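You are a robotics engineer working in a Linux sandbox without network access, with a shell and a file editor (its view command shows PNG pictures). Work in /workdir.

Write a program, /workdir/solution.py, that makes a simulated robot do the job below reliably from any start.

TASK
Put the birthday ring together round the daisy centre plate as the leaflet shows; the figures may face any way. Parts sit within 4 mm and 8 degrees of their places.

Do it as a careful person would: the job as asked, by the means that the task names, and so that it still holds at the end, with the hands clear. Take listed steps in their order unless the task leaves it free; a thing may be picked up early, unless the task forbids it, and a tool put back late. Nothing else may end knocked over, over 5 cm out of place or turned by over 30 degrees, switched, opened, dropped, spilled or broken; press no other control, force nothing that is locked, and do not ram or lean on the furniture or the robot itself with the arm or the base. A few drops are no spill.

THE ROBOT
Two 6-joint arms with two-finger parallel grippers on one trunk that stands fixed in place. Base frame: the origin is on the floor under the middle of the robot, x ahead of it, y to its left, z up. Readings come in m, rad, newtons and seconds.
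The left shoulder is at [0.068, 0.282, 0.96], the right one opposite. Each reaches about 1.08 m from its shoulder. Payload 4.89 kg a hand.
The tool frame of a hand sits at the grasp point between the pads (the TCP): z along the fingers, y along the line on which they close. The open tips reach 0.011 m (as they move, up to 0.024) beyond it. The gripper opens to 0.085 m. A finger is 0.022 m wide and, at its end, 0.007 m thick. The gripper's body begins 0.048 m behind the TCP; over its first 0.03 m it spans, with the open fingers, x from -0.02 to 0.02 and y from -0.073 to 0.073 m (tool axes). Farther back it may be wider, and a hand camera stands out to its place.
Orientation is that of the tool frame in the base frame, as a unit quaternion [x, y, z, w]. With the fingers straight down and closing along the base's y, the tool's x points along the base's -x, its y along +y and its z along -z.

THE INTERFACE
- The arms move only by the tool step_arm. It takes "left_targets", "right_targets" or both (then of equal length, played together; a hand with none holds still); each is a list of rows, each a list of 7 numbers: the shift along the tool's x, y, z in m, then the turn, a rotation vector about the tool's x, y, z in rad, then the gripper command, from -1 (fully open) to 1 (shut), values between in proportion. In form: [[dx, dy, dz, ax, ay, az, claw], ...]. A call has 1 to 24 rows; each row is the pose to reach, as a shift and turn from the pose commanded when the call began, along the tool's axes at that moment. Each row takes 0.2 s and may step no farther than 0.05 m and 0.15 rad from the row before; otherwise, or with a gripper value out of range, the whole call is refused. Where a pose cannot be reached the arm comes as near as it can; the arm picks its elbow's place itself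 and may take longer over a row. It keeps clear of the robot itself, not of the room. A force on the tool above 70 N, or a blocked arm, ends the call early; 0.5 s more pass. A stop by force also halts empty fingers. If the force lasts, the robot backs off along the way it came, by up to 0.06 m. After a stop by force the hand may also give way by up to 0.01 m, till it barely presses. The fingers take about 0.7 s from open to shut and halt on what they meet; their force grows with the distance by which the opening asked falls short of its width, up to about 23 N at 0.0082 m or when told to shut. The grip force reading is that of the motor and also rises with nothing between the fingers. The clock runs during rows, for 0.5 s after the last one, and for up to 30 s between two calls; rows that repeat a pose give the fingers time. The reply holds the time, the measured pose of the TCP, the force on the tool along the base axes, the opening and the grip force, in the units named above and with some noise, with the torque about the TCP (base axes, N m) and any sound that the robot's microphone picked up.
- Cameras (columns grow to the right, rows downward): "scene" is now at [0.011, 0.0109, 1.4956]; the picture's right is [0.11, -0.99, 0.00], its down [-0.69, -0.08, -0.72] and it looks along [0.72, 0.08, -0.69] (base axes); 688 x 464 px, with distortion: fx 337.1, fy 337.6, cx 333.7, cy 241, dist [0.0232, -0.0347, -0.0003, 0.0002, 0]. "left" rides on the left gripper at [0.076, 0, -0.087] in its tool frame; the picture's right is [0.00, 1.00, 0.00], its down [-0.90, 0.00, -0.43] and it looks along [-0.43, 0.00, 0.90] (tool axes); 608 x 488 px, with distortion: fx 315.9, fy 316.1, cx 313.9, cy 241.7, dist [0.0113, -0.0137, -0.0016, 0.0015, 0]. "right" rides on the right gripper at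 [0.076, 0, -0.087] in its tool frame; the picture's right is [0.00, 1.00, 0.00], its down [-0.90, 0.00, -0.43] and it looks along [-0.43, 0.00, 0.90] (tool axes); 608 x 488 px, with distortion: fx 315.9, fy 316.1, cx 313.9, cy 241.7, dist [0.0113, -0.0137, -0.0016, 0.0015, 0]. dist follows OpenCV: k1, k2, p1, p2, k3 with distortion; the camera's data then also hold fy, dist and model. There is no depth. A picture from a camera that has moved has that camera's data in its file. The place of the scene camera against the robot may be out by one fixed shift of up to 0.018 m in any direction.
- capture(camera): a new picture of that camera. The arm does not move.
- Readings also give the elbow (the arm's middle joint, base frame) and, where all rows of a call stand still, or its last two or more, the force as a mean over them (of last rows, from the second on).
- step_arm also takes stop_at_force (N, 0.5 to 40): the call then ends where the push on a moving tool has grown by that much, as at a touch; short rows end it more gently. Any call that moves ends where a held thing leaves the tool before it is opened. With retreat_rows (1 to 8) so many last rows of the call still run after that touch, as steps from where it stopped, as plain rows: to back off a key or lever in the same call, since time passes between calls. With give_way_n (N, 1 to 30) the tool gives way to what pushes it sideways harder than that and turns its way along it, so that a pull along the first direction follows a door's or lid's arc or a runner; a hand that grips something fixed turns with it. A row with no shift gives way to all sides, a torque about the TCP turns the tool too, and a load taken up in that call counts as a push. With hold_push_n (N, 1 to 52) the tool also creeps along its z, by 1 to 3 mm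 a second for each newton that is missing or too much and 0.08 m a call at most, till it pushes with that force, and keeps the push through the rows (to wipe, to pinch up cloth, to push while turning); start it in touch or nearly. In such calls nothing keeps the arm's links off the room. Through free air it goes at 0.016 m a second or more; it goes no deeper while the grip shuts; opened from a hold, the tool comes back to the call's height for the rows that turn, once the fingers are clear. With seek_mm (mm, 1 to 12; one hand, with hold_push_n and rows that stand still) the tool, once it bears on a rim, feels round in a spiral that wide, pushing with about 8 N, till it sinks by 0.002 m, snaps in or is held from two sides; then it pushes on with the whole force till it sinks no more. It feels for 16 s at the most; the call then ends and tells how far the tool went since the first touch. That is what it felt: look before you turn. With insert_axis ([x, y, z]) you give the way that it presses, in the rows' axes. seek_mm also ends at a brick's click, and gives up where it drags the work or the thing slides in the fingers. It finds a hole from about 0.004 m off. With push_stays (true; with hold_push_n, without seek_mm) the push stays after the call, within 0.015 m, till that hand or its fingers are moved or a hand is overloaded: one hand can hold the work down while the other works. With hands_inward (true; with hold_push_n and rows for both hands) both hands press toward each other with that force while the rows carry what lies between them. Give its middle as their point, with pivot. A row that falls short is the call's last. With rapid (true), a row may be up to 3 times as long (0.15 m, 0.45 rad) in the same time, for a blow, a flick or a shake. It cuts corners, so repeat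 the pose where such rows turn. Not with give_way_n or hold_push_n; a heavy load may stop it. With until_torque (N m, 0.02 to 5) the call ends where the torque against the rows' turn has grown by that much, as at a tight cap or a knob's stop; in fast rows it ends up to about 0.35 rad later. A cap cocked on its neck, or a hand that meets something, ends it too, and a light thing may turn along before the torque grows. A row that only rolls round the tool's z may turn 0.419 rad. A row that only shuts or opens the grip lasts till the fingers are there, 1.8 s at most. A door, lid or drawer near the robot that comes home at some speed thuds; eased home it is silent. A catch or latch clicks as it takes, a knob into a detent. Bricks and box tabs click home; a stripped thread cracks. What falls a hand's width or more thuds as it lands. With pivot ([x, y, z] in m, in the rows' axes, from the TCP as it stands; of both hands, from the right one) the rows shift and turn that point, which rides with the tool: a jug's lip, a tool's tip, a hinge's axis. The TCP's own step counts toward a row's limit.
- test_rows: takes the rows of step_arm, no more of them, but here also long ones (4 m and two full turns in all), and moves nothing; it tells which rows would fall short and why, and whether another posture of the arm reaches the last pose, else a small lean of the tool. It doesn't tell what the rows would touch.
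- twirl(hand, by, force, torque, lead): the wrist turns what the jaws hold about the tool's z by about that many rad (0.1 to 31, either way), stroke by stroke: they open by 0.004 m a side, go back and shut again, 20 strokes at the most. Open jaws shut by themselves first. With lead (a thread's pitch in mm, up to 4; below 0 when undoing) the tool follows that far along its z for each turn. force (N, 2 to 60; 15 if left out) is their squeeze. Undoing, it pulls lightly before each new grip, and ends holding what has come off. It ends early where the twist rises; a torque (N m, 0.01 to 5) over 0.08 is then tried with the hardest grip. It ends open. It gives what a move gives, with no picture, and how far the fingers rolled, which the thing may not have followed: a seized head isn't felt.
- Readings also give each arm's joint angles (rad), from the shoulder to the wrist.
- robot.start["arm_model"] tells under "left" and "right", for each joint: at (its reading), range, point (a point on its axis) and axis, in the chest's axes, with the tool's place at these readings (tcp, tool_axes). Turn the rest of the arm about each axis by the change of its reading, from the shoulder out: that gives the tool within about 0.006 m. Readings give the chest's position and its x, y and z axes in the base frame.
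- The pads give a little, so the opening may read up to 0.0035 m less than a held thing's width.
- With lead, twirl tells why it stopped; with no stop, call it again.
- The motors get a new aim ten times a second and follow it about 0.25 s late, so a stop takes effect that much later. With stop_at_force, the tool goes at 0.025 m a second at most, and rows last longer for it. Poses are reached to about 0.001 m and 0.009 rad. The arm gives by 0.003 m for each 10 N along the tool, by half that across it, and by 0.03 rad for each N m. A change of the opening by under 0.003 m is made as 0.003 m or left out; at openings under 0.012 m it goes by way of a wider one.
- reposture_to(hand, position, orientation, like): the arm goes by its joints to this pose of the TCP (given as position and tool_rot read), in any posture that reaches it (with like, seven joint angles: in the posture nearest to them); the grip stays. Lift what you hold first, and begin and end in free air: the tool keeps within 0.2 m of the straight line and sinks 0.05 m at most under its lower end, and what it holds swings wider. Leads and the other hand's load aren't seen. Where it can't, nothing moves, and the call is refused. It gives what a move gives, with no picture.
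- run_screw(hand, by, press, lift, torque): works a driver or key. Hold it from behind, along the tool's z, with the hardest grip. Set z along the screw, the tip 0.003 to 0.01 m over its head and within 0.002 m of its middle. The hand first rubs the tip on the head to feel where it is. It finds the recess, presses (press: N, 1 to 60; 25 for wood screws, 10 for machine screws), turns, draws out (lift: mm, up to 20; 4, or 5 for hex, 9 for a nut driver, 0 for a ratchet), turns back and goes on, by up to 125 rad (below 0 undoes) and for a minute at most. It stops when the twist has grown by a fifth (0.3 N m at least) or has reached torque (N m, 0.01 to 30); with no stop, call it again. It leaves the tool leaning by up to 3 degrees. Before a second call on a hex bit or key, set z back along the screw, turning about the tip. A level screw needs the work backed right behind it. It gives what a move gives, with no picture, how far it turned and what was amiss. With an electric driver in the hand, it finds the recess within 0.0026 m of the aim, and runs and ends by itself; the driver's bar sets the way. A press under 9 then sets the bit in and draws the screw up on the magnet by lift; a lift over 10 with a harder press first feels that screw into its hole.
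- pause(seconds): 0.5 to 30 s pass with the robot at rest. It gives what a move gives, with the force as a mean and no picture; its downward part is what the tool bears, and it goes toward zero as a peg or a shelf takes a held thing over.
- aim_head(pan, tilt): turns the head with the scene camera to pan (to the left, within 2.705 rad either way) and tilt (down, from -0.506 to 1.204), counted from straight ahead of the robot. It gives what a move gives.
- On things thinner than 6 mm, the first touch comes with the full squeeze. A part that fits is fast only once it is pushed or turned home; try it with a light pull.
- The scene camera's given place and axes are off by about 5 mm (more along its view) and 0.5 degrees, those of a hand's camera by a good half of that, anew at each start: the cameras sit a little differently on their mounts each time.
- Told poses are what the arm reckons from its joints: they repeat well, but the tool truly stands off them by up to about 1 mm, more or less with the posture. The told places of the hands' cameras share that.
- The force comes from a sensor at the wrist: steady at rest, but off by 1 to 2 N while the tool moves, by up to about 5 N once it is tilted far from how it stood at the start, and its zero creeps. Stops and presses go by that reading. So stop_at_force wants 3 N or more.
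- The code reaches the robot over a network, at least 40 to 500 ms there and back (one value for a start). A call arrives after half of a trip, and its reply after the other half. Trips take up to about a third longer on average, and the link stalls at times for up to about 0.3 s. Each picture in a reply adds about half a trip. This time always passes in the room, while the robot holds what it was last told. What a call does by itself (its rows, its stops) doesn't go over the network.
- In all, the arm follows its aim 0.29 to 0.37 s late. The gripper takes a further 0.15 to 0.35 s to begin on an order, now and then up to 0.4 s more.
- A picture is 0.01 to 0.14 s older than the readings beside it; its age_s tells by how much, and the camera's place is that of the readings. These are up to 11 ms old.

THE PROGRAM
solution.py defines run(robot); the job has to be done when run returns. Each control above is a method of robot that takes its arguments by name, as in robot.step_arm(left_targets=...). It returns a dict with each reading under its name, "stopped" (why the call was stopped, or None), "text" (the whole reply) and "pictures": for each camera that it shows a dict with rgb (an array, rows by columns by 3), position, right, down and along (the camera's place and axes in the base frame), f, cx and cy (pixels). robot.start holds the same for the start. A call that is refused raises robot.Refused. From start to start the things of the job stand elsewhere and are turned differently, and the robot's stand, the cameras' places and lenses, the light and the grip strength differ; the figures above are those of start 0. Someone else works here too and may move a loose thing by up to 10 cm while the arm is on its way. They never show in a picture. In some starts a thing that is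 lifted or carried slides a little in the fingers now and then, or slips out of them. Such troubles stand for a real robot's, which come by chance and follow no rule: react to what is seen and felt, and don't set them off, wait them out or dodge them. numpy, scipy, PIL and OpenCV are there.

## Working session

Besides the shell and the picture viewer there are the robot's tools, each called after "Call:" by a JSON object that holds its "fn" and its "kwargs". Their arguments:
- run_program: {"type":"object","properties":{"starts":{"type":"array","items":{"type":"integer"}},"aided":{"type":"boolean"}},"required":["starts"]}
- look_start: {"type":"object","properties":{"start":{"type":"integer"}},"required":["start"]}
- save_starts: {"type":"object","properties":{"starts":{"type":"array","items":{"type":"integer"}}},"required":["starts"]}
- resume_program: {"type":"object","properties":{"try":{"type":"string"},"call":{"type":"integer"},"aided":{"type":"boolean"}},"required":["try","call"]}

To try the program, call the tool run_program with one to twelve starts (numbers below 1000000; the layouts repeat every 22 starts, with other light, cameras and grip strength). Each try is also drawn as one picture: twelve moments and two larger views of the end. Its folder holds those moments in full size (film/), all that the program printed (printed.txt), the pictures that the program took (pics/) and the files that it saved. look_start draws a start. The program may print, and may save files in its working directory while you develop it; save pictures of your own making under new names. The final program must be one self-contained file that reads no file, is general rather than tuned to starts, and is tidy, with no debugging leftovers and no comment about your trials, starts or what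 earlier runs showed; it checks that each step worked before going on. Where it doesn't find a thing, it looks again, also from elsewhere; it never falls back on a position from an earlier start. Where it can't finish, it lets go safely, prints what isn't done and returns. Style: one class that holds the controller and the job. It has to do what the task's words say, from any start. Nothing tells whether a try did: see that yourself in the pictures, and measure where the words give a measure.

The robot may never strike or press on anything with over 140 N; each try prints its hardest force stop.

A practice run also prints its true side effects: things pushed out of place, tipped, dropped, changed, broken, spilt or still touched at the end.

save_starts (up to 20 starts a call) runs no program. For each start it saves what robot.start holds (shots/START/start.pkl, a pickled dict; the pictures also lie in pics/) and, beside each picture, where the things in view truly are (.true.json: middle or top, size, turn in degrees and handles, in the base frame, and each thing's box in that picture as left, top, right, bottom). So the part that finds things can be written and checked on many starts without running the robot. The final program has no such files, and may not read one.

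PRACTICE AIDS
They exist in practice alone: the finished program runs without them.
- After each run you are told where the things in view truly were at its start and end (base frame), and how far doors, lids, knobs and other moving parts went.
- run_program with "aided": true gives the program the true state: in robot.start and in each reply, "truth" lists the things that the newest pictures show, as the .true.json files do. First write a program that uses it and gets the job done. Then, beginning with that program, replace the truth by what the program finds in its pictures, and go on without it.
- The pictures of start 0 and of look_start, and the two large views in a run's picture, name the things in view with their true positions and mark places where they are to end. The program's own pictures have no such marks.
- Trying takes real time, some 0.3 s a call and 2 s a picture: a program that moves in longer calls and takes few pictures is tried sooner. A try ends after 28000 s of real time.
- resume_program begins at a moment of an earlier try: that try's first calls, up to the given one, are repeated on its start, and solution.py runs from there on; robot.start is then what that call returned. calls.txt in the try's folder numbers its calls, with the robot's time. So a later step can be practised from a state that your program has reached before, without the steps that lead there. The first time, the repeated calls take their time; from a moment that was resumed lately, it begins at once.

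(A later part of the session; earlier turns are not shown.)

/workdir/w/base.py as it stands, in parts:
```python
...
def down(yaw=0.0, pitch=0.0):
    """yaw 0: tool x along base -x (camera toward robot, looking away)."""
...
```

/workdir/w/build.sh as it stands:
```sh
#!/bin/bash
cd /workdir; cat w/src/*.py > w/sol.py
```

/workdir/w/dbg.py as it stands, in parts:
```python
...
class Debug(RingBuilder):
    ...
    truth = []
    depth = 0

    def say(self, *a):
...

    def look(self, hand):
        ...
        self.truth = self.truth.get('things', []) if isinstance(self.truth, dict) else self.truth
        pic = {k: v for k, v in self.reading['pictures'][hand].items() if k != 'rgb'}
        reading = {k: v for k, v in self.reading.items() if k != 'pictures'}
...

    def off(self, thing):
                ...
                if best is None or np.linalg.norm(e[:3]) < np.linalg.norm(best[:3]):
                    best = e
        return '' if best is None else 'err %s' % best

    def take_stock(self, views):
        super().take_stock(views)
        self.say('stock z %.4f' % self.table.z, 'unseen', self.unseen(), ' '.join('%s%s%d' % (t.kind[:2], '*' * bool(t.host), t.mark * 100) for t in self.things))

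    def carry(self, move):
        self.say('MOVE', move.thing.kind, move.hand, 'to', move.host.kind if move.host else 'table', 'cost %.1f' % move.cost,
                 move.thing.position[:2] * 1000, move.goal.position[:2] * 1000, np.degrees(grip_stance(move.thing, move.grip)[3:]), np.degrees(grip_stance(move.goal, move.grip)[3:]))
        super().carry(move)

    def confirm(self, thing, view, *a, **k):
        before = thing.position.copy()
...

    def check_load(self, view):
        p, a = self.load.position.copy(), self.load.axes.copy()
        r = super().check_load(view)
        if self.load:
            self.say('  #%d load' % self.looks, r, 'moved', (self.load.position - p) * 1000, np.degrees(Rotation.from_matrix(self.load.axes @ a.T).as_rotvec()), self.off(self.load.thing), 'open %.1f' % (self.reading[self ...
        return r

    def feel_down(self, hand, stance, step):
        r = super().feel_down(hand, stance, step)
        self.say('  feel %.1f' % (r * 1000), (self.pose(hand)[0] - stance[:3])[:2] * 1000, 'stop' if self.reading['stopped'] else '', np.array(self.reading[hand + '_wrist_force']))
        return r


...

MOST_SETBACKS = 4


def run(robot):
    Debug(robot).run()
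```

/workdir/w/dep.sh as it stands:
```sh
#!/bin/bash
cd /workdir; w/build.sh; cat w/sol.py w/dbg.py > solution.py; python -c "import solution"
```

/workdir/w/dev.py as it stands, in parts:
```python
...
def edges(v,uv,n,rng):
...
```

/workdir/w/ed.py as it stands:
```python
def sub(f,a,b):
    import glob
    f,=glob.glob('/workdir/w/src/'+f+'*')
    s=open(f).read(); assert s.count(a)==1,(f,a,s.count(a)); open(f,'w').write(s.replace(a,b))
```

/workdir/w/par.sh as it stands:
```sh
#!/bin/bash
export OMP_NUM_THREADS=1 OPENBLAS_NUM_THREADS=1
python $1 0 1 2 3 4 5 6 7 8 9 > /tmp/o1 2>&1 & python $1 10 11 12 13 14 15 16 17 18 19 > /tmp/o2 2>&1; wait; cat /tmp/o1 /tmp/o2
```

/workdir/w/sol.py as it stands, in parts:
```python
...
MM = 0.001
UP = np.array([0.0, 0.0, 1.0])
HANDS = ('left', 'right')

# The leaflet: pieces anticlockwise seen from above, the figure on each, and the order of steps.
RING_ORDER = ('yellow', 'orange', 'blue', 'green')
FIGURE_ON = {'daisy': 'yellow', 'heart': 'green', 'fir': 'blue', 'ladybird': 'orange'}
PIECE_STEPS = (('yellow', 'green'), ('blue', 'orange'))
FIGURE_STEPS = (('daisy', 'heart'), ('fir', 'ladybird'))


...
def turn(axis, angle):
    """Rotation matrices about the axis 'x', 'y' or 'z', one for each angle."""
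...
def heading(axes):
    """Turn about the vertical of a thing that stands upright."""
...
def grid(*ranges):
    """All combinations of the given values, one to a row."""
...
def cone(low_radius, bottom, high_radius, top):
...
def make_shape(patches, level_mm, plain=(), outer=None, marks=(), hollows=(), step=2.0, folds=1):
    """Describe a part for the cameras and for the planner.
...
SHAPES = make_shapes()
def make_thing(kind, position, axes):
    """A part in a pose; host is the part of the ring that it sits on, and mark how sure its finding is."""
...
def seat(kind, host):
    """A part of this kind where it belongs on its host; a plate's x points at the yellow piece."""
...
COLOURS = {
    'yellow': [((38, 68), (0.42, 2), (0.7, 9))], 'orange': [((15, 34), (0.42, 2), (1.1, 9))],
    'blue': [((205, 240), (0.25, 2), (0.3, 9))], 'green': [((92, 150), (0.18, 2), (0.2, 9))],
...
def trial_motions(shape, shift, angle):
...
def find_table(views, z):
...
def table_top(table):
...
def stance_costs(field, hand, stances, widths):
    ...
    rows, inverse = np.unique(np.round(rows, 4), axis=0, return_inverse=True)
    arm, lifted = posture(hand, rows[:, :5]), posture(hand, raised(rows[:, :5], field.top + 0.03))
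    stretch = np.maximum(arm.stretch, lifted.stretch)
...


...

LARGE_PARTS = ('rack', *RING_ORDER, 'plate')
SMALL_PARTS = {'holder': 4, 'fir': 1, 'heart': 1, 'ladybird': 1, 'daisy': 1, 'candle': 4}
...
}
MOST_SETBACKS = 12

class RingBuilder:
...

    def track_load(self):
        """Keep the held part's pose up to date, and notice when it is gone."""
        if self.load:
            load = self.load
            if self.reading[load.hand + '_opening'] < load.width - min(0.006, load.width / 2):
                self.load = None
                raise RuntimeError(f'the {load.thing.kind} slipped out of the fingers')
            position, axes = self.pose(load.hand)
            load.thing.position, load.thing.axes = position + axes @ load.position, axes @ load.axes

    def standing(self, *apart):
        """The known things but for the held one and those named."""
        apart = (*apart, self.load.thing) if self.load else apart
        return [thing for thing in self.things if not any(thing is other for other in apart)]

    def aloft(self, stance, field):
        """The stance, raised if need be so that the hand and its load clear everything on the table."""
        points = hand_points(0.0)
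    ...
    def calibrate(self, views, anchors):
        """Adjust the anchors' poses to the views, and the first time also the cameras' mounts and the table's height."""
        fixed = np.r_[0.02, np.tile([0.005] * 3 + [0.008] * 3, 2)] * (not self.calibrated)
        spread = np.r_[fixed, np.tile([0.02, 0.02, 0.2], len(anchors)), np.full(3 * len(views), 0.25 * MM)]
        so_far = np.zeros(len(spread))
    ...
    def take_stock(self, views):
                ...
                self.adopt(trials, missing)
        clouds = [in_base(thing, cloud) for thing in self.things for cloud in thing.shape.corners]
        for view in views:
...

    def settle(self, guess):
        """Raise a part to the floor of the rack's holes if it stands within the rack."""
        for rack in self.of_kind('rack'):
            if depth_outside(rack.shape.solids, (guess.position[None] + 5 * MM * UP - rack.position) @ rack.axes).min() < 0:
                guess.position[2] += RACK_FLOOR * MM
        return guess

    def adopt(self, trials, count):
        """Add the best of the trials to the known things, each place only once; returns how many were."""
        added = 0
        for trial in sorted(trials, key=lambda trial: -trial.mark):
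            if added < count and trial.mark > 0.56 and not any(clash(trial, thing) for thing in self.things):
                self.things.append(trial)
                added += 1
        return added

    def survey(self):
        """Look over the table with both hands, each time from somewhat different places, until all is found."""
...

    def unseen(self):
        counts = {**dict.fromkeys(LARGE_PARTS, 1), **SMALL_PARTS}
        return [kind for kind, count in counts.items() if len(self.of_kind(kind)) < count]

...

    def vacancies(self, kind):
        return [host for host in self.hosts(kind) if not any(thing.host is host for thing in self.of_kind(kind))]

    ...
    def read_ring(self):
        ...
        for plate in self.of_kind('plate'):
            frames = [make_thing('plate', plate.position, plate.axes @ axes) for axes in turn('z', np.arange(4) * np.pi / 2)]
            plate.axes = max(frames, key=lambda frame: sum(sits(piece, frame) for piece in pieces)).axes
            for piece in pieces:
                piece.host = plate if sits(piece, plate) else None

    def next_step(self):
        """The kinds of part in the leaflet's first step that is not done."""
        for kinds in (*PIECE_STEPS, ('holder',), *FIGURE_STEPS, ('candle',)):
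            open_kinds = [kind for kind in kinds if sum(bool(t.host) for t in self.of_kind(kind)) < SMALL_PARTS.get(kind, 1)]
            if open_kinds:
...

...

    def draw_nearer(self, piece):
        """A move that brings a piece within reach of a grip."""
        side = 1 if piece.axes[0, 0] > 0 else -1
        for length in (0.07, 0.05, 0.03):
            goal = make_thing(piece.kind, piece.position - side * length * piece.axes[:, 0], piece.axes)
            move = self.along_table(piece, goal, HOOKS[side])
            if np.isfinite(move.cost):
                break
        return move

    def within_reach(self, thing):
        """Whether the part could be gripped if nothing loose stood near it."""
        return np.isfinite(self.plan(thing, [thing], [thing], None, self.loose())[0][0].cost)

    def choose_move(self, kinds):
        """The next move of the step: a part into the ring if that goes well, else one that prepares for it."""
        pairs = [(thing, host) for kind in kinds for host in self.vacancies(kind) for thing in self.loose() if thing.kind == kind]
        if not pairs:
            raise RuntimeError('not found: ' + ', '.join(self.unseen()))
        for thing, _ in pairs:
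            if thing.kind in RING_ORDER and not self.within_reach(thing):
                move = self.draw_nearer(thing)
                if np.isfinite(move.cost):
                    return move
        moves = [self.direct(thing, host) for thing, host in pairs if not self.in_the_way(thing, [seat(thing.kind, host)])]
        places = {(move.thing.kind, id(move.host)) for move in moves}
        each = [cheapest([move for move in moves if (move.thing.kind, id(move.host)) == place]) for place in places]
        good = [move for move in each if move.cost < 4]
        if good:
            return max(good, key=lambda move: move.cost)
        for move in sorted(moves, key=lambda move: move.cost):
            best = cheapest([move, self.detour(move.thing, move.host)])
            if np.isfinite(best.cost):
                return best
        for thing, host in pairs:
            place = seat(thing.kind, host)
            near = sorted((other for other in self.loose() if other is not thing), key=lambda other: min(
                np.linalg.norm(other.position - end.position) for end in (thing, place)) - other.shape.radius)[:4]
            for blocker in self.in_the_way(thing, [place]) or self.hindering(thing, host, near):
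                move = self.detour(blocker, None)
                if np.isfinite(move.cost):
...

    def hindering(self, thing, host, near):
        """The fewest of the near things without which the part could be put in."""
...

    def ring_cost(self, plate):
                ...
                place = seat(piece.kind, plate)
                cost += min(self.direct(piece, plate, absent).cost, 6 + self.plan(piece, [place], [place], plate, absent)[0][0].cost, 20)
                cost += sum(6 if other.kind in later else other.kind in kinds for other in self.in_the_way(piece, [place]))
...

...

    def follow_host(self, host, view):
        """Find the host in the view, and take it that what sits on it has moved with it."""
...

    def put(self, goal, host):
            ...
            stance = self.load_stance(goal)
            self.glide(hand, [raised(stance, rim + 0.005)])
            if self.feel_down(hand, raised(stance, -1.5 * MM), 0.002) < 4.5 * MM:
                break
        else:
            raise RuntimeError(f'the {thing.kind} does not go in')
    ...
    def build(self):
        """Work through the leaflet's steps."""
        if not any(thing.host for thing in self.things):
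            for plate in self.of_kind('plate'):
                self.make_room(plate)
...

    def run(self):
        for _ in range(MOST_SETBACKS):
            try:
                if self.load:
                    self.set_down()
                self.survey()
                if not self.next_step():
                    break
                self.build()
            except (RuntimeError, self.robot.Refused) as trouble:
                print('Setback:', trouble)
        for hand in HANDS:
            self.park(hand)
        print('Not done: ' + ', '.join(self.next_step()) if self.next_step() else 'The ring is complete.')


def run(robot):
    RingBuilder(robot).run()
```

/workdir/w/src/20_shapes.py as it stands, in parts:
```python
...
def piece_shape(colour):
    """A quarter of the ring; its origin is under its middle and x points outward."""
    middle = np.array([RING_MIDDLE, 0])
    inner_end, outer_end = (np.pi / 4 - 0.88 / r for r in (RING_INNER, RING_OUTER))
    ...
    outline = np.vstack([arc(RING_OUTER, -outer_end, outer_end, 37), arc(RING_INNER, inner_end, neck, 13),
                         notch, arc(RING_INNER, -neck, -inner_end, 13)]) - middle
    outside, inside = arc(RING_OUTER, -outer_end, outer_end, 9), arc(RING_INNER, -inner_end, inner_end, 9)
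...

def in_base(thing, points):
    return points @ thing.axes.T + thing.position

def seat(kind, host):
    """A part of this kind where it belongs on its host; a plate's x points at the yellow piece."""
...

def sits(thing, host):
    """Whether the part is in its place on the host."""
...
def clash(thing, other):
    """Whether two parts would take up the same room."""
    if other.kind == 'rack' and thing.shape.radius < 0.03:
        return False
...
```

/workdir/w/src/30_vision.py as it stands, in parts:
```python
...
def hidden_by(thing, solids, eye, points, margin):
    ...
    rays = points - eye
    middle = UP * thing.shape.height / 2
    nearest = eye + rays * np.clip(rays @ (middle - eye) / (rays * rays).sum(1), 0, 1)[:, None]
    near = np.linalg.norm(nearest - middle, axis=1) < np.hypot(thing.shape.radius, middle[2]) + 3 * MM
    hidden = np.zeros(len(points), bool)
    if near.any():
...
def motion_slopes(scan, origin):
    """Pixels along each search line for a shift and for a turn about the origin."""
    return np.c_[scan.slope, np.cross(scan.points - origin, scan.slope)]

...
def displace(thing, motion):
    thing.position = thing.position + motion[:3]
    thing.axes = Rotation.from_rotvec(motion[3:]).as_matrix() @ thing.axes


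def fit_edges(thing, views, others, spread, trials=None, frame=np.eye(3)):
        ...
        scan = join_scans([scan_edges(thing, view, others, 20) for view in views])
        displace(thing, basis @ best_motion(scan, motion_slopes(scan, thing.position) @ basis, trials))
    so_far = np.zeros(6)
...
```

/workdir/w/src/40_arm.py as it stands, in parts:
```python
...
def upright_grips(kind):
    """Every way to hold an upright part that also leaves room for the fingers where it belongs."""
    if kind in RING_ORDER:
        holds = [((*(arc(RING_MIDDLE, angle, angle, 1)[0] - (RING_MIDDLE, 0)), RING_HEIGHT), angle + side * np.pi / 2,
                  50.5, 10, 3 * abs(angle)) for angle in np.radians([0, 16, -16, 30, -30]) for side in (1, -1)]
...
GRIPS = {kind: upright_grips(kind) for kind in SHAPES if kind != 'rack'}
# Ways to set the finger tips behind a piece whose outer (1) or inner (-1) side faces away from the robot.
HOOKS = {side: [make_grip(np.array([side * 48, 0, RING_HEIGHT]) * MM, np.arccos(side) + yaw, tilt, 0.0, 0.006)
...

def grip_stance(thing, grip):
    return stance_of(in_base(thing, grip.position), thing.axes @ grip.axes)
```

View /tmp/t.png

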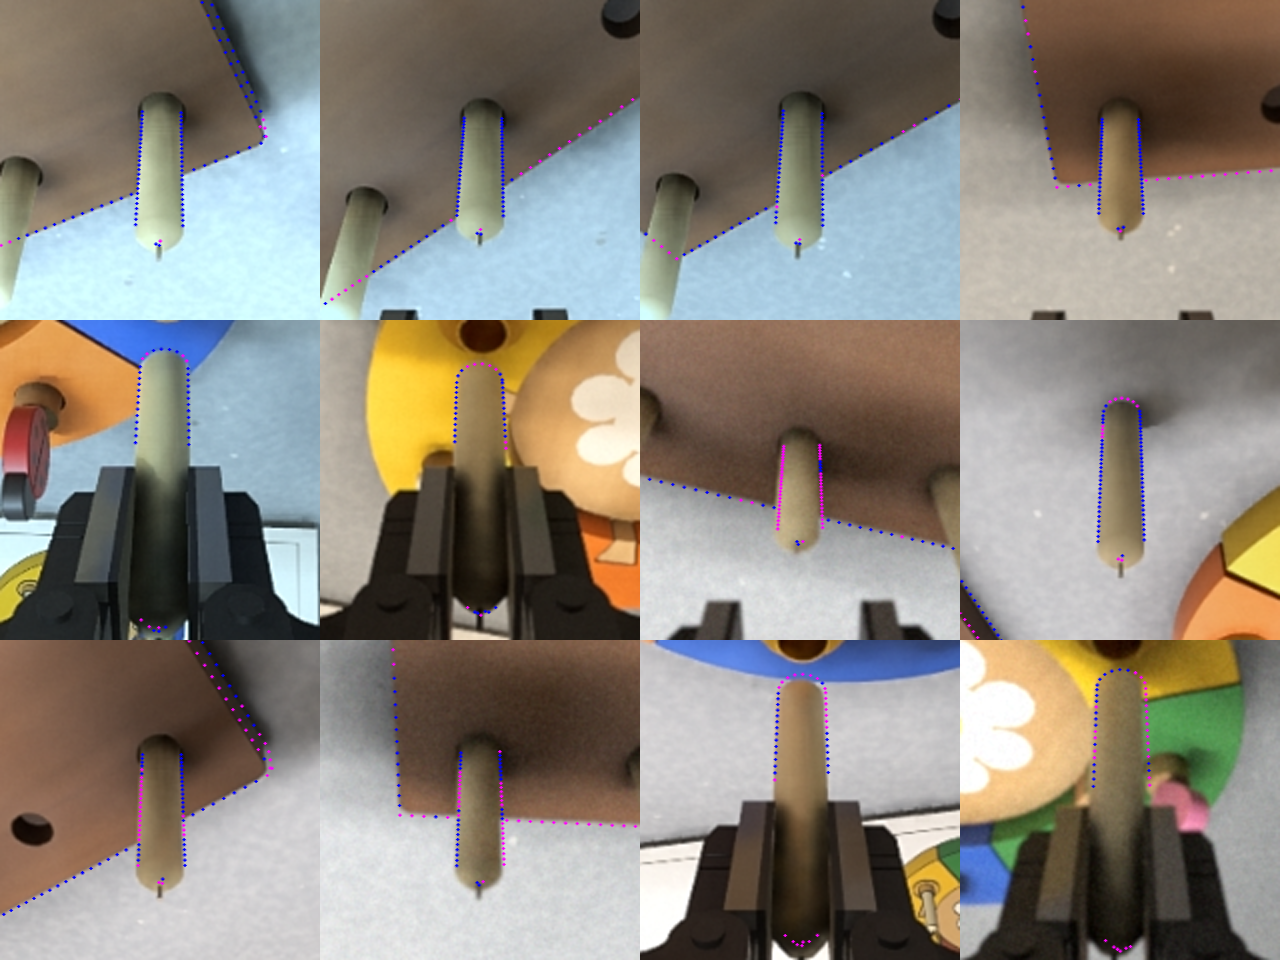

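```bash
cd /workdir/w; python - <<'E'
from ed import sub
sub('20',"step=2.0, folds=1):","step=2.0, folds=1, smooth=False):")
sub('20',"""    repeats in a full turn (0 for a round one).
""","""    repeats in a full turn (0 for a round one). A smooth shape shows no edges but its outline.
""")
sub('20',"""    across = np.arange(-shape.radius""","""    shape.edges[:, 12] *= not smooth
    across = np.arange(-shape.radius""")
sub('20',"[cone(6, 0, 6, 62.7), cone(6, 62.7, 0.8, 67.5)]}, 45, folds=0)","[cone(6, 0, 6, 63), cone(5.6, 63, 0.3, 67.5)]}, 45, step=1.5, folds=0, smooth=True)")
E
./build.sh
cat > t14.py <<'E'
from t0 import *
D=[]
for r,ns in (('014_start0',(59,62,65,68,61,64,67,70)),('014_start5',(107,128,131,125,109,127,130))):
  for n in ns:
    b,v=look(r,n); c=target(b,v,'candle'); t=true_thing(v,c,b); t.position[2]+=b.table.z-.74
    D.append((b,v,c,t))
for top in (61.5,62.5,63.5,64.5):
    SHAPES['candle']=make_shape({'cream': [cone(6, 0, 6, top), cone(5.6, top, 0.3, 67.5)]}, 45, step=1.5, folds=0, smooth=True)
    es=[];sh=[]
    for b,v,c,t in D:
        tr=make_thing('candle',t.position,t.axes)
        s,n=fit_edges(tr,[v],[o for o in b.things if o is not c],(.003,.003,.0004,0,0,0),trial_motions(tr.shape,.006,0))
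        es.append((tr.position-t.position)@turn('z',stance_of(v.tool_position,v.tool_axes)[3])*1000); sh.append(s)
    es=np.array(es); print(top,es[:,0].round(1),es[:,0].mean().round(2),es[:,0].std().round(2),np.min(sh).round(2))
E
python t14.py
cat > t15.py <<'E'
from t11 import *
b,v=look('014_start8',103)
for t in b.of_kind('blue'): t.host=b.of_kind('plate')[0]
o=b.of_kind('orange')[0]; p=b.of_kind('plate')[0]
print(b.within_reach(o),b.draw_nearer(o).cost,b.direct(o,p).cost)
pl=seat('orange',p); print(b.plan(o,[pl],[pl],p)[0][0].cost, b.plan(o,[o],[o])[0][0].cost)
sheet([draw(b,[pl])],1)
E
python t15.py
```

```text
61.5 [ 3.4 -0.4  3.1  1.   3.2  2.2  3.   0.3  0.8  3.3  2.4  3.5  0.6  3.   3.2] 2.18 1.3 0.86
62.5 [ 0.5  1.3  1.6  0.2  2.   1.3  1.9 -0.4  0.1  1.9  1.2  1.1  0.3  2.   1.8] 1.13 0.77 0.87
63.5 [ 0.7  0.6  0.7 -0.6  1.1  0.6  0.9 -1.2 -0.5  1.   0.2  1.1  0.   1.   0.9] 0.44 0.68 0.94
64.5 [-1.  -1.3 -1.9 -1.  -0.5 -0.5 -0.4 -1.6 -1.  -1.7  2.2  1.   0.2  0.1 -1.7] -0.6 1.09 0.92
True inf inf
5.443449887791849 inf
```

View /tmp/t.png

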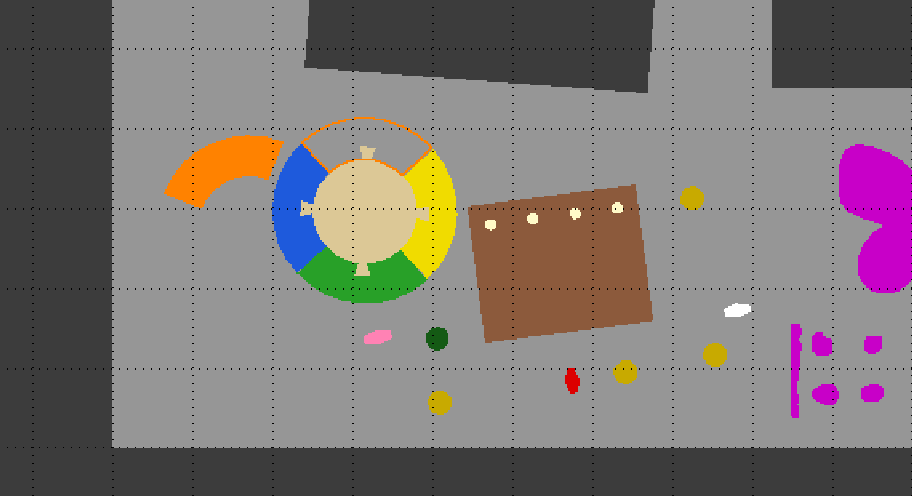

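```bash
cd /workdir/w; cat >> ed.py <<'E'
def cut(f,a,b,new):
    """replace from marker a up to (not including) marker b"""
    import glob
    f,=glob.glob('/workdir/w/src/'+f+'*')
    s=open(f).read(); assert s.count(a)==1,(f,a,s.count(a)); i=s.index(a); j=s.index(b,i+1) if b else len(s)
    open(f,'w').write(s[:i]+new+s[j:])
E
python - <<'E'
from ed import *
sub('20',"[cone(6, 0, 6, 63), cone(5.6, 63, 0.3, 67.5)]","[cone(6, 0, 6, 63.7), cone(5.6, 63.7, 0.3, 67.5)]")
sub('20',"    if other.kind == 'rack' and thing.shape.radius < 0.03:","    if other is thing.host or other.kind == 'rack' and thing.shape.radius < 0.03:")
sub('20',"def seat(kind, host):",'''def middle(thing):
    return in_base(thing, UP * thing.shape.height / 2)


def seat(kind, host):''')
sub('20',"    middle = np.array([RING_MIDDLE, 0])","    origin = np.array([RING_MIDDLE, 0])")
s=open('src/20_shapes.py').read().replace(" - middle"," - origin"); open('src/20_shapes.py','w').write(s)
sub('30',"""    middle = UP * thing.shape.height / 2
    nearest = eye + rays * np.clip(rays @ (middle - eye) / (rays * rays).sum(1), 0, 1)[:, None]
    near = np.linalg.norm(nearest - middle, axis=1) < np.hypot(thing.shape.radius, middle[2]) + 3 * MM
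""","""    centre = UP * thing.shape.height / 2
    nearest = eye + rays * np.clip(rays @ (centre - eye) / (rays * rays).sum(1), 0, 1)[:, None]
    near = np.linalg.norm(nearest - centre, axis=1) < np.hypot(thing.shape.radius, centre[2]) + 3 * MM
""")
sub('30',"""    thing.position = thing.position + motion[:3]
    thing.axes = Rotation.from_rotvec(motion[3:]).as_matrix() @ thing.axes
""","""    \"\"\"Shift the thing and turn it about its middle.\"\"\"
    centre = middle(thing) + motion[:3]
    thing.axes = Rotation.from_rotvec(motion[3:]).as_matrix() @ thing.axes
    thing.position = thing.position + centre - middle(thing)
""")
s=open('src/30_vision.py').read().replace("motion_slopes(scan, thing.position)","motion_slopes(scan, middle(thing))"); open('src/30_vision.py','w').write(s)

cut('40',"# Ways to set the finger tips","\n\ndef grip_stance",'''

def hooks_at(bearing):
    """Ways to set the finger tips behind a piece, at this bearing from its centre of mass."""
    centre = (turn('z', bearing)[:, 0] * (57 if np.cos(bearing) > 0 else 44) + (-7, 0, RING_HEIGHT)) * MM
    return [make_grip(centre, bearing + yaw, tilt, 0.0, 0.006)
            for yaw in np.radians(np.arange(-60, 61, 15)) for tilt in TILTS[TILTS > 0]]
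''')
sub('50',"raised(rows[:, :5], field.top + 0.03))","raised(rows[:, :5], 0.105))")

cut('70',"    def draw_nearer(self, piece):","    def hindering(",'''    def draw_nearer(self, piece):
        """A move that brings a piece within reach of a grip, or nearer to that."""
        moves = [Record(cost=np.inf)]
        for bearing in np.radians([0, 24, -24, 180, 156, 204]):
            behind = piece.axes @ turn('z', bearing)[:, 0]
            for length in (0.04, 0.08) if behind[0] > 0.5 else ():
                goal = make_thing(piece.kind, piece.position - length * behind, piece.axes)
                moves.append(self.along_table(piece, goal, hooks_at(bearing)))
                moves[-1].cost += min(self.holding_cost(piece, goal), 12) + abs(np.sin(bearing))
        return cheapest(moves)

    def holding_cost(self, thing, pose, host=None, absent=()):
        """How awkward it is at best to hold the part in this pose."""
        return self.plan(thing, [pose], [pose], host, absent)[0][0].cost

    def options(self, pairs):
        """Moves that further a step with these pairs of a part and a host, the most fitting first."""
        pieces = [thing for thing, _ in pairs if thing.kind in RING_ORDER]
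        for piece in pieces:
            if not np.isfinite(self.holding_cost(piece, piece, absent=self.loose())):
                yield self.draw_nearer(piece)
        moves = [self.direct(thing, host) for thing, host in pairs if not self.in_the_way(thing, [seat(thing.kind, host)])]
        moves.sort(key=lambda move: move.cost)
        for move in moves if pieces else ():
            if move.cost > EASY:
                yield cheapest([move, self.detour(move.thing, move.host)])
        best_for_place = {(move.thing.kind, id(move.host)): move for move in reversed(moves)}
        yield from sorted((move for move in best_for_place.values() if move.cost <= EASY), key=lambda move: -move.cost)
        for move in () if pieces else moves:
            yield cheapest([move, self.detour(move.thing, move.host)])
        for thing, host in pairs:
            place = seat(thing.kind, host)
            near = sorted((other for other in self.loose() if other is not thing), key=lambda other: min(
                np.linalg.norm(other.position - end.position) for end in (thing, place)) - other.shape.radius)[:4]
            for blocker in self.in_the_way(thing, [place]) or self.hindering(thing, host, near):
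                yield self.detour(blocker, None)
        for piece in pieces:
            yield self.draw_nearer(piece)

    def choose_move(self, kinds):
        """The next move of the step: a part into the ring if that goes well, else one that prepares for it."""
        pairs = [(thing, host) for kind in kinds for host in self.vacancies(kind) for thing in self.loose() if thing.kind == kind]
        for move in self.options(pairs):
            if np.isfinite(move.cost):
                return move
        raise RuntimeError('the ' + ' or the '.join(kinds) + (' cannot be reached' if pairs else ' is not found'))

''')
sub('70',"6 + self.plan(piece, [place], [place], plate, absent)[0][0].cost, 20)","6 + self.holding_cost(piece, place, plate, absent), 20)")
sub('60',"MOST_SETBACKS = 12","EASY = 4.0          # cost up to which a part is carried straight to its place\nMOST_SETBACKS = 12")
sub('70',"""            frames = [make_thing('plate', plate.position, plate.axes @ axes) for axes in turn('z', np.arange(4) * np.pi / 2)]
            plate.axes = max(frames, key""","""            plate.axes = max(quarter_turns(plate), key""")
sub('70',"""        frames = [make_thing('plate', plate.position, plate.axes @ axes) for axes in turn('z', np.arange(4) * np.pi / 2)]
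        plate.axes = min(frames, key""","""        plate.axes = min(quarter_turns(plate), key""")
sub('20',"def sits(thing, host):",'''def quarter_turns(plate):
    return [make_thing('plate', plate.position, plate.axes @ axes) for axes in turn('z', np.arange(4) * np.pi / 2)]


def sits(thing, host):''')

cut('60',"LARGE_PARTS = ","PARK = ","""# What the kit holds, in the order in which it is sought.
KIT = {'rack': 1, 'plate': 1, **dict.fromkeys(RING_ORDER, 1), 'holder': 4, 'fir': 1, 'heart': 1, 'ladybird': 1,
       'daisy': 1, 'candle': 4}
""")
sub('70',"< SMALL_PARTS.get(kind, 1)]","< KIT[kind]]")
sub('60',"""        counts = {**dict.fromkeys(LARGE_PARTS, 1), **SMALL_PARTS}
        return [kind for kind, count in counts.items() if""","""        return [kind for kind, count in KIT.items() if""")
cut('60',"    def take_stock(self, views):","        clouds = [in_base(",'''    def seek(self, kind, views, before):
        """Find the upright parts of a kind: in the ring, where they were before, or by their colour."""
        later = list(KIT)[list(KIT).index(kind) + 1:]
        others = self.things + [thing for thing in before if thing.kind in later and (thing.host or not is_small(thing))]
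        turns = np.arange(4) * np.pi / 2 / SHAPES[kind].folds if SHAPES[kind].folds and kind not in ('rack', *RING_ORDER) else (0,)
        for host in self.hosts(kind):
            for frame in quarter_turns(host) if kind in RING_ORDER else [host]:
                trial = self.examine(seat(kind, frame), views, others, turns)
                trial.host = host
                if sits(trial, frame):
                    self.adopt([trial])
        if kind not in self.unseen():
            return
        missing = KIT[kind] - len(self.of_kind(kind))
        vacant = distance_to(height_map(self.standing(*self.of_kind('rack')), self.table.z) > 0) > 0.005
        guesses = [thing for thing in before if thing.kind == kind and not thing.host and is_upright(thing)]
        guesses += self.candidates(kind, views, table_top(self.table) & vacant, missing + 14)
        trials = []
        for guess in guesses:
            if not any(trial.mark > SURE and clash(guess, trial) for trial in trials):
                trials.append(self.examine(self.settle(guess), views, others, turns))
            if sum(trial.mark > SURE for trial in trials) >= missing:
                break
        self.adopt(trials)

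    def take_stock(self, views):
        """Find the table and every part anew."""
        table, before, self.things = self.table, self.things, []
        if not self.calibrated:
            work_area = (MAP[..., 0] > 0.55) & (MAP[..., 0] < 1.12) & (MAP[..., 1] > -0.45)
            before = [anchor for kind in ('rack', 'plate', *RING_ORDER) for anchor in self.candidates(kind, views, work_area, 1)]
            self.calibrate(views, before)
            table.front, table.left, table.leaflets = find_table(views, table.z)
        for kind in KIT:
            self.seek(kind, views, before)
        self.read_ring()
''')
cut('60',"    def settle(self, guess):","    def survey(self):",'''    def settle(self, guess):
        """The guess, upright on the table or, if it is small and within the rack, on the floor of a hole."""
        foot = np.array([*guess.position[:2], self.table.z])
        for rack in self.of_kind('rack') if is_small(guess) else ():
            if depth_outside(rack.shape.solids, (foot[None] + 5 * MM * UP - rack.position) @ rack.axes).min() < 0:
                foot[2] += RACK_FLOOR * MM
        return make_thing(guess.kind, foot, turn('z', heading(guess.axes)))

    def adopt(self, trials):
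        """Add the best of the trials to the known things, each place only once."""
        for trial in sorted(trials, key=lambda trial: -trial.mark):
            if trial.kind in self.unseen() and trial.mark > LIKELY and not any(clash(trial, thing) for thing in self.things):
                self.things.append(trial)

''')
sub('60',"EASY = 4.0 ","LIKELY, SURE = 0.56, 0.7    # marks of a finding\nEASY = 4.0 ")
sub('20',"def in_base(thing, points):",'''def is_small(thing):
    return thing.shape.radius < 0.03


def is_upright(thing):
    return thing.axes[2, 2] > 0.99


def in_base(thing, points):''')
import re,glob
for f in glob.glob('src/*.py'):
    s=open(f).read()
    s2=re.sub(r'(?<!return )\b(\w+)\.shape\.radius < 0\.03',r'is_small(\1)',s); s2=re.sub(r'\b(\w+)\.shape\.radius > 0\.03',r'not is_small(\1)',s2)
    open(f,'w').write(s2)
# calibration happens once only
sub('60','''"""Adjust the anchors' poses to the views, and the first time also the cameras' mounts and the table's height."""
        fixed = np.r_[0.02, np.tile([0.005] * 3 + [0.008] * 3, 2)] * (not self.calibrated)
        spread = np.r_[fixed, np.tile''','''"""Adjust the table's height, the cameras' mounts and the anchors' poses until the views agree."""
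        spread = np.r_[0.02, np.tile([0.005] * 3 + [0.008] * 3, 2), np.tile''')
sub('70',"""            for piece in pieces:
                piece.host = plate if sits(piece, plate) else None
""","""            for piece in pieces:
                piece.host = plate if sits(piece, plate) else None
""")
# slides
cut('70',"    def check_load(self, view):","    def follow_host(",'''    def check_load(self, view):
        """See how the part really sits in the fingers, where it may have slid down."""
        load = self.load
        thing = make_thing(load.thing.kind, load.thing.position, load.thing.axes)
        frame = turn('z', stance_of(view.tool_position, view.tool_axes)[3])
        slides = grid([0], [0], np.arange(-0.01, 0.0011, 0.0005), [0], [0], [0])
        share, _ = fit_edges(thing, [view], [], (0.0003, 0.0003, 0.001, 0.002, 0.005, 0.005), slides, frame)
        load.position, load.axes = (thing.position - view.tool_position) @ view.tool_axes, view.tool_axes.T @ thing.axes
        self.track_load()
        return share

''')
sub('70',"""            self.glide(hand, [raised(stance, rim + 0.005)])
            if self.feel_down(hand, raised(stance, -1.5 * MM), 0.002) < 4.5 * MM:
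                break
""","""            self.glide(hand, [raised(stance, rim + 0.009)])
            if self.feel_down(hand, raised(stance, -2 * MM), 0.002) < (rim - 0.003 if host else 0.014):
                break
""")
cut('70',"    def run(self):","\n\ndef run(robot)",'''    def run(self):
        setbacks = 0
        while setbacks < MOST_SETBACKS:
            try:
                if self.load:
                    self.set_down()
                self.survey()
                if not self.next_step():
                    break
                self.build()
            except (RuntimeError, self.robot.Refused) as trouble:
                print('Setback:', trouble)
                setbacks += 1
        if self.load:
            self.set_down()
        for hand in HANDS:
            self.park(hand)
        print('Not done: ' + ', '.join(self.next_step()) if self.next_step() else 'The ring is complete.')
''')
sub('70',"""        if not any(thing.host for thing in self.things):
            for plate""","""        if self.unseen():
            raise RuntimeError('not found: ' + ', '.join(self.unseen()))
        if not any(thing.host for thing in self.things):
            for plate""")
s=open('dbg.py').read()
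s=s.replace("    def feel_down(",'''    def track_load(self):
        load = self.load
        try:
            super().track_load()
        except RuntimeError:
            self.say('  SLIP', load.thing.kind, 'from', load.thing.position * 1000, 'tcp rise %.1f' % ((self.pose(load.hand)[0][2] - self.grasp_z) * 1000), self.reading['stopped'])
            raise

    def grasp(self, hand, thing, grip):
        self.grasp_z = self.pose(hand)[0][2]
        super().grasp(hand, thing, grip)

    def survey(self):
        self.seen = {}
        super().survey()

    def feel_down(''')
s=s.replace("        pic = {k","        self.seen.update({(t['name'], tuple(t['centre'])): t for t in self.truth if t.get('tilt', 0) > 4})\n        pic = {k").replace("    depth = 0\n","    seen = {}\n")
s=s.replace("for t in self.things))\n\n    def carry","""for t in self.things))
        for t in self.seen.values():
            self.say('  TRUE', t['name'], t['centre'], 'yaw', t['yaw'], 'tilt', t['tilt'], t['foot_top_z'])
        self.seen = {}
        if STOP_UNSEEN and self.unseen():
            raise SystemExit

    def carry""").replace("MOST_SETBACKS = 4","MOST_SETBACKS = 8\nSTOP_UNSEEN = True").replace("    Debug(robot).run()","    try:\n        Debug(robot).run()\n    except SystemExit:\n        print('stopped for study')")
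s=s.replace("return '' if best is None else 'err %s' % best","return '' if best is None else 'err %s tilt %s' % (best, tilt)").replace("                    best = e\n","                    best, tilt = e, t.get('tilt')\n")
open('dbg.py','w').write(s)
E
./dep.sh
cat >> t0.py <<'E'
def restock(run,n):
    """repeat the survey that begins at look n"""
    b,v=look(run,n); vs=[]
    while len(vs)<13:
        vs.append(look(run,n+len(vs),b)[1]); assert vs[-1].why=='survey'
    return b,vs
def stock(b): return 'unseen %s '%b.unseen()+' '.join('%s%s%d'%(t.kind[:2],'*'*bool(t.host),t.mark*100) for t in b.things)
def surveys(run):
    r,=glob.glob('/workdir/runs/'+run+'*'); ns=[int(f[-7:-4]) for f in sorted(glob.glob(r+'/look*.pkl')) if pickle.load(open(f,'rb'))['why']=='survey']
    return ns[::13]
E
cat > t16.py <<'E'
from t0 import *
for r in sys.argv[1:]:
    for n in surveys(r)[:4]:
        t0=time.time(); b,vs=restock(r,n); b.take_stock(vs); print(r,n,'%.0fs'%(time.time()-t0),stock(b),flush=True)
E
export OMP_NUM_THREADS=1 OPENBLAS_NUM_THREADS=1; (python t16.py 014_start0 014_start8 > /tmp/o1 & python t16.py 014_start11 013; wait; cat /tmp/o1)
```

```text
Traceback (most recent call last):
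  File "/workdir/w/t16.py", line 4, in <module>
    t0=time.time(); b,vs=restock(r,n); b.take_stock(vs); print(r,n,'%.0fs'%(time.time()-t0),stock(b),flush=True)
                                       ~~~~~~~~~~~~^^^^
  File "/workdir/w/sol.py", line 1132, in take_stock
    self.seek(kind, views, before)
    ~~~~~~~~~^^^^^^^^^^^^^^^^^^^^^
  File "/workdir/w/sol.py", line 1103, in seek
    for host in self.hosts(kind):
                ~~~~~~~~~~^^^^^^
  File "/workdir/w/sol.py", line 1191, in hosts
    takers = {'holder': RING_ORDER, 'candle': ('holder',)}.get(kind) or (FIGURE_ON[kind],)
                                                                         ~~~~~~~~~^^^^^^
KeyError: 'rack'
Traceback (most recent call last):
  File "/workdir/w/t16.py", line 4, in <module>
    t0=time.time(); b,vs=restock(r,n); b.take_stock(vs); print(r,n,'%.0fs'%(time.time()-t0),stock(b),flush=True)
                                       ~~~~~~~~~~~~^^^^
  File "/workdir/w/sol.py", line 1132, in take_stock
    self.seek(kind, views, before)
    ~~~~~~~~~^^^^^^^^^^^^^^^^^^^^^
  File "/workdir/w/sol.py", line 1103, in seek
    for host in self.hosts(kind):
                ~~~~~~~~~~^^^^^^
  File "/workdir/w/sol.py", line 1191, in hosts
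    takers = {'holder': RING_ORDER, 'candle': ('holder',)}.get(kind) or (FIGURE_ON[kind],)
                                                                         ~~~~~~~~~^^^^^^
KeyError: 'rack'
```

```bash
cd /workdir/w; timeout 570 ./par.sh t10.py | cut -c1-170; python t15.py
```

```text
0 16s gre:l1.4(8) yel:l1.0(15) ora>>:l5.9(15) ora:l2.6(15) blu:l1.2(-8) hol:l1.6(15) hol:l0.1(0) hol:l0.1(0) hol>>:r2.5(0) hol:l0.0(0) dai:r2.0(22) hea:l0.0(0) fir:l0.0(0
1 12s gre:l1.8(-8) hol>>:r0.1(0) yel:l0.9(15) ora:l2.6(15) blu:l0.9(-15) hol:l0.1(0) hol:l0.4(8) hol:r0.3(7) hol:l1.8(21) hea:l0.3(8) dai:r0.2(0) lad:l0.0(0) fir:l0.0(0) 
2 15s pla>>:r0.1(0) yel:l1.9(15) gre:l0.9(15) ora:l1.1(-15) blu:l0.4(8) hol:l0.1(0) hol:l0.1(0) hol:l0.1(0) hol:r0.0(0) dai:r0.8(15) hea>>:r4.5(22) hea:r0.0(0) fir:r1.7(2
3 11s yel:l1.1(-15) gre:l0.2(0) ora:l1.9(15) blu:l0.5(-8) hol:l0.1(0) hol:r0.1(0) hol:l1.7(22) hol:r2.9(28) hea:r0.3(8) dai:r0.0(0) lad:l0.3(8) fir:l0.2(8) can:l0.2(8) ca
4 16s yel:l1.5(8) gre:l0.4(8) ora>>:l5.4(-29) blu:l1.0(-15) ora:l0.9(15) hol:l0.8(15) hol:l0.2(8) hol:r3.0(29) hol:r3.9(29) dai:r3.1(29) hea:l0.1(0) fir:r0.8(14) lad>>:r4
5 24s yel:l1.9(8) gre:l0.5(8) oraPULL:l7.6(34) ora>>:l6.5(8) ora:l3.4(22) blu:l0.9(15) hol:l1.7(22) hol:l0.2(7) hol:l0.1(0) hol:l0.0(0) hea:l0.1(0) can>>:r0.2(8) dai>>:r6
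6 14s yel:l1.6(8) gre:l0.4(8) ora>>:l4.0(22) blu:l0.5(8) ora:l0.2(-8) hol:l0.8(14) hol:l0.1(0) hol:l0.0(0) hol:r0.0(0) dai:l2.9(29) hea:l1.3(15) lad:l0.2(0) fir>>:l3.9(34
7 12s gre:l1.8(14) yel:l0.4(8) blu:l1.7(0) ora:l0.3(0) hol:l0.8(15) hol:l2.3(22) hol:r0.8(14) hol:r1.3(14) hea:l3.5(29) dai>>:l4.3(22) dai:l0.0(0) fir:r1.2(15) lad:l0.1(0
8 16s pla>>:l0.2(8) yel:l1.6(8) gre:l0.7(8) oraPULL:l5.4(29) ora>>:l5.9(-8) ora:l3.1(15) blu:l1.0(-8) hol:l1.6(15) hol:l0.2(8) hol:l0.8(15) hol:r1.1(15) dai:r3.5(29) hea:
9 19s yel>>:l5.9(41) yel:l1.1(8) gre:l0.2(0) ora:l3.7(8) blu:l1.2(-14) hol:l0.1(0) hol:r0.1(0) hol:l0.2(8) hol:r3.8(29) hea:r0.1(0) dai:r0.0(0) lad:l3.9(29) fir:r1.2(14) 
10 13s gre:l0.4(8) yel:l0.4(8) blu:l0.5(8) ora:l0.4(8) hol:l0.0(0) hol:l0.1(0) hol:l1.6(22) hol:r0.2(8) dai:r3.7(28) hea>>:r4.0(15) hea:l0.0(0) lad:l0.1(0) fir:r0.0(0) ca
11 11s pla>>:l0.1(0) yel:l2.5(15) hea>>:l0.0(0) gre:l0.3(0) ora:l3.4(8) blu:l0.4(-8) hol:l0.8(15) hol:l0.1(0) hol:r0.2(8) hol>>:r2.6(8) hol:l0.0(0) dai:l0.3(8) hea:l0.0(0
12 14s yel:l1.9(8) gre:l0.4(8) ora>>:l3.9(0) blu:l1.1(-8) ora:l0.4(8) hol:l0.8(15) hol:l0.3(7) hol:l0.0(0) hol:r0.2(8) dai:l1.1(15) hea>>:r4.6(29) hea:l0.0(0) lad:l0.2(0)
13 14s gre:l0.7(0) yel:l0.4(-8) ora:l0.7(0) blu:l0.4(8) hol:l0.1(0) hol:l0.1(0) hol:l0.2(8) hol:l0.8(14) hea:l0.1(0) dai>>:l3.8(29) dai:l0.0(0) lad:l0.7(8) fir>>:r4.4(-35
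14 17s gre:l0.5(8) yel:l0.4(8) blu:l0.4(-8) hol>>:l0.7(7) ora>>:l3.9(15) ora:l0.6(0) hol:l0.3(8) hol:l0.1(0) hol:l0.0(0) hol:l0.2(8) hea:r0.1(0) dai>>:r4.6(22) dai:l0.0(0
15 14s yel:l2.5(8) gre:l0.3(0) ora>>:l5.4(22) ora:l1.8(8) blu:l0.2(0) hol:l0.8(8) hol:l0.1(0) hol:l0.0(0) hol:l0.0(0) hea:l2.9(29) dai:l0.3(8) lad:l0.3(8) fir:l0.2(8) can
16 10s yel:l1.0(15) gre:l0.4(8) ora:l1.2(0) blu:l0.5(8) hol:l0.4(8) hol:l0.8(15) hol:r0.3(8) hol:r1.7(22) hea:l2.4(22) dai:l0.8(0) fir:r0.2(7) lad:l0.0(0) can:l0.8(14) ca
17 12s pla>>:l0.0(0) yel:l1.7(-15) gre:l0.5(8) blu:l1.5(8) ora:l0.5(8) hol:r0.0(0) hol:r0.0(0) hol:l0.0(0) hol:r1.0(14) dai:r2.1(8) hea>>:r3.9(8) hea:r0.0(0) fir:r0.8(15)
18 24s pla>>:l0.2(7) gre:l1.3(-8) hea>>:l0.0(0) yel:l0.6(8) blu:r7.4(35) ora:l1.7(8) hol:l1.8(22) hol:l0.2(8) hol:l0.2(0) hol:l0.2(8) dai:l0.0(0) hea:l0.0(0) fir:l1.7(22)
19 12s gre:l1.4(8) yel:l0.6(-8) ora:l1.3(8) hol>>:r0.1(0) blu:l1.1(0) hol:r0.1(0) hol:l0.1(0) hol:l0.2(0) hol:l1.7(22) dai:l0.8(14) hea:r0.4(8) fir:r0.0(0) lad>>:r4.1(-8)Traceback (most recent call last):
  File "/workdir/w/t15.py", line 5, in <module>
    print(b.within_reach(o),b.draw_nearer(o).cost,b.direct(o,p).cost)
          ^^^^^^^^^^^^^^
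AttributeError: 'RingBuilder' object has no attribute 'within_reach'
```

```bash
cd /workdir/w; python - <<'E'
from ed import *
cut('70',"        if kind in RING_ORDER:\n            return self.of_kind('plate')","\n    def vacancies","""        return [thing for thing in self.things if thing.kind in TAKEN_BY.get(kind, ()) and (thing.host or thing.kind == 'plate')]
""")
sub('10',"""# The leaflet: pieces anticlockwise seen from above, the figure on each, and the order of steps.
RING_ORDER = ('yellow', 'orange', 'blue', 'green')
FIGURE_ON = {'daisy': 'yellow', 'heart': 'green', 'fir': 'blue', 'ladybird': 'orange'}
PIECE_STEPS = (('yellow', 'green'), ('blue', 'orange'))
FIGURE_STEPS = (('daisy', 'heart'), ('fir', 'ladybird'))
""","""# The leaflet: the pieces anticlockwise as seen from above, what each part goes onto, and the steps.
RING_ORDER = ('yellow', 'orange', 'blue', 'green')
TAKEN_BY = {**dict.fromkeys(RING_ORDER, ('plate',)), 'holder': RING_ORDER, 'candle': ('holder',),
            'daisy': ('yellow',), 'heart': ('green',), 'fir': ('blue',), 'ladybird': ('orange',)}
PIECE_STEPS = (('yellow', 'green'), ('blue', 'orange'))
STEPS = (*PIECE_STEPS, ('holder',), ('daisy', 'heart'), ('fir', 'ladybird'), ('candle',))
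""")
sub('70',"for kinds in (*PIECE_STEPS, ('holder',), *FIGURE_STEPS, ('candle',)):","for kinds in STEPS:")
sub('30',"'orange': [((15, 34), (0.42, 2), (1.1, 9))]","'orange': [((15, 34), (0.42, 2), (1.1, 9)), ((15, 32), (0.7, 2), (0.6, 9))]")
E
./dep.sh; sed -i 's/b.within_reach(o),//' t15.py; python t15.py
export OMP_NUM_THREADS=1 OPENBLAS_NUM_THREADS=1; (python t16.py 014_start0 014_start8 > /tmp/o1 & python t16.py 014_start11 013; wait; cat /tmp/o1)
```

```text
inf inf
5.443449887791849 inf
014_start11 1 16s unseen [] ra91 pl89 ye92 or94 bl93 gr95 ho89 ho86 ho85 ho85 fi86 he88 la85 da80 ca96 ca92 ca85 ca84
014_start11 23 7s unseen [] ra90 pl89 ye*94 or92 bl95 gr94 ho90 ho86 ho85 ho84 fi86 he82 la86 da81 ca91 ca86 ca86 ca83
014_start11 36 7s unseen [] ra90 pl85 ye*94 or94 bl93 gr93 ho87 ho86 ho85 ho84 fi86 he90 la80 da83 ca91 ca89 ca82 ca80
014_start11 49 7s unseen [] ra88 pl88 ye*93 or95 bl96 gr95 ho88 ho85 ho84 ho79 fi86 he88 la86 da78 ca92 ca88 ca87 ca81
013 1 14s unseen [] ra79 pl88 ye95 or97 bl94 gr94 ho85 ho83 ho83 ho81 fi72 he91 la80 da72 ca90 ca88 ca88 ca87
013 56 6s unseen [] ra80 pl93 ye*95 or*86 bl*83 gr*89 ho*85 ho*73 ho*88 ho*88 fi*66 he*83 la66 da*73 ca91 ca87 ca82 ca81
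013 69 5s unseen [] ra69 pl90 ye*87 or*86 bl*83 gr*90 ho*87 ho*78 ho*86 ho*90 fi*64 he*82 la73 da*76 ca89 ca88 ca87 ca77
013 82 5s unseen [] ra87 pl91 ye*92 or*86 bl*82 gr*83 ho*87 ho*79 ho*89 ho*88 fi*65 he*85 la72 da*74 ca89 ca87 ca84 ca80
014_start0 1 15s unseen [] ra93 pl88 ye94 or95 bl93 gr94 ho86 ho85 ho82 ho73 fi75 he81 la79 da76 ca96 ca92 ca85 ca83
014_start0 71 4s unseen [] ra93 pl95 ye*92 or*89 bl*91 gr*81 ho*83 ho*89 ho*92 ho*81 fi*73 he*86 la*67 da*82 ca*85 ca*93 ca*92 ca*88
014_start0 84 4s unseen [] ra95 pl90 ye*86 or*89 bl*87 gr*83 ho*73 ho*89 ho*80 ho*80 fi*72 he*83 la*74 da*78 ca*84 ca*90 ca*91 ca*82
014_start0 97 4s unseen [] ra91 pl94 ye*90 or*94 bl*89 gr*87 ho*70 ho*89 ho*82 ho*79 fi*75 he*77 la*76 da*78 ca*81 ca*86 ca*90 ca*88
014_start8 1 14s unseen [] ra89 pl91 ye93 or96 bl96 gr94 ho89 ho88 ho88 ho87 fi84 he87 la84 da77 ca90 ca88 ca88 ca86
014_start8 23 6s unseen [] ra87 pl92 ye*68 or96 bl93 gr*89 ho89 ho88 ho82 ho80 fi71 he89 la85 da77 ca89 ca86 ca83 ca79
014_start8 36 7s unseen [] ra86 pl87 ye*85 or95 bl94 gr*86 ho90 ho87 ho84 ho79 fi76 he88 la86 da76 ca92 ca87 ca87 ca85
014_start8 49 7s unseen [] ra89 pl86 ye*57 or96 bl95 gr*87 ho89 ho88 ho88 ho76 fi76 he86 la86 da83 ca92 ca87 ca86 ca84
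```

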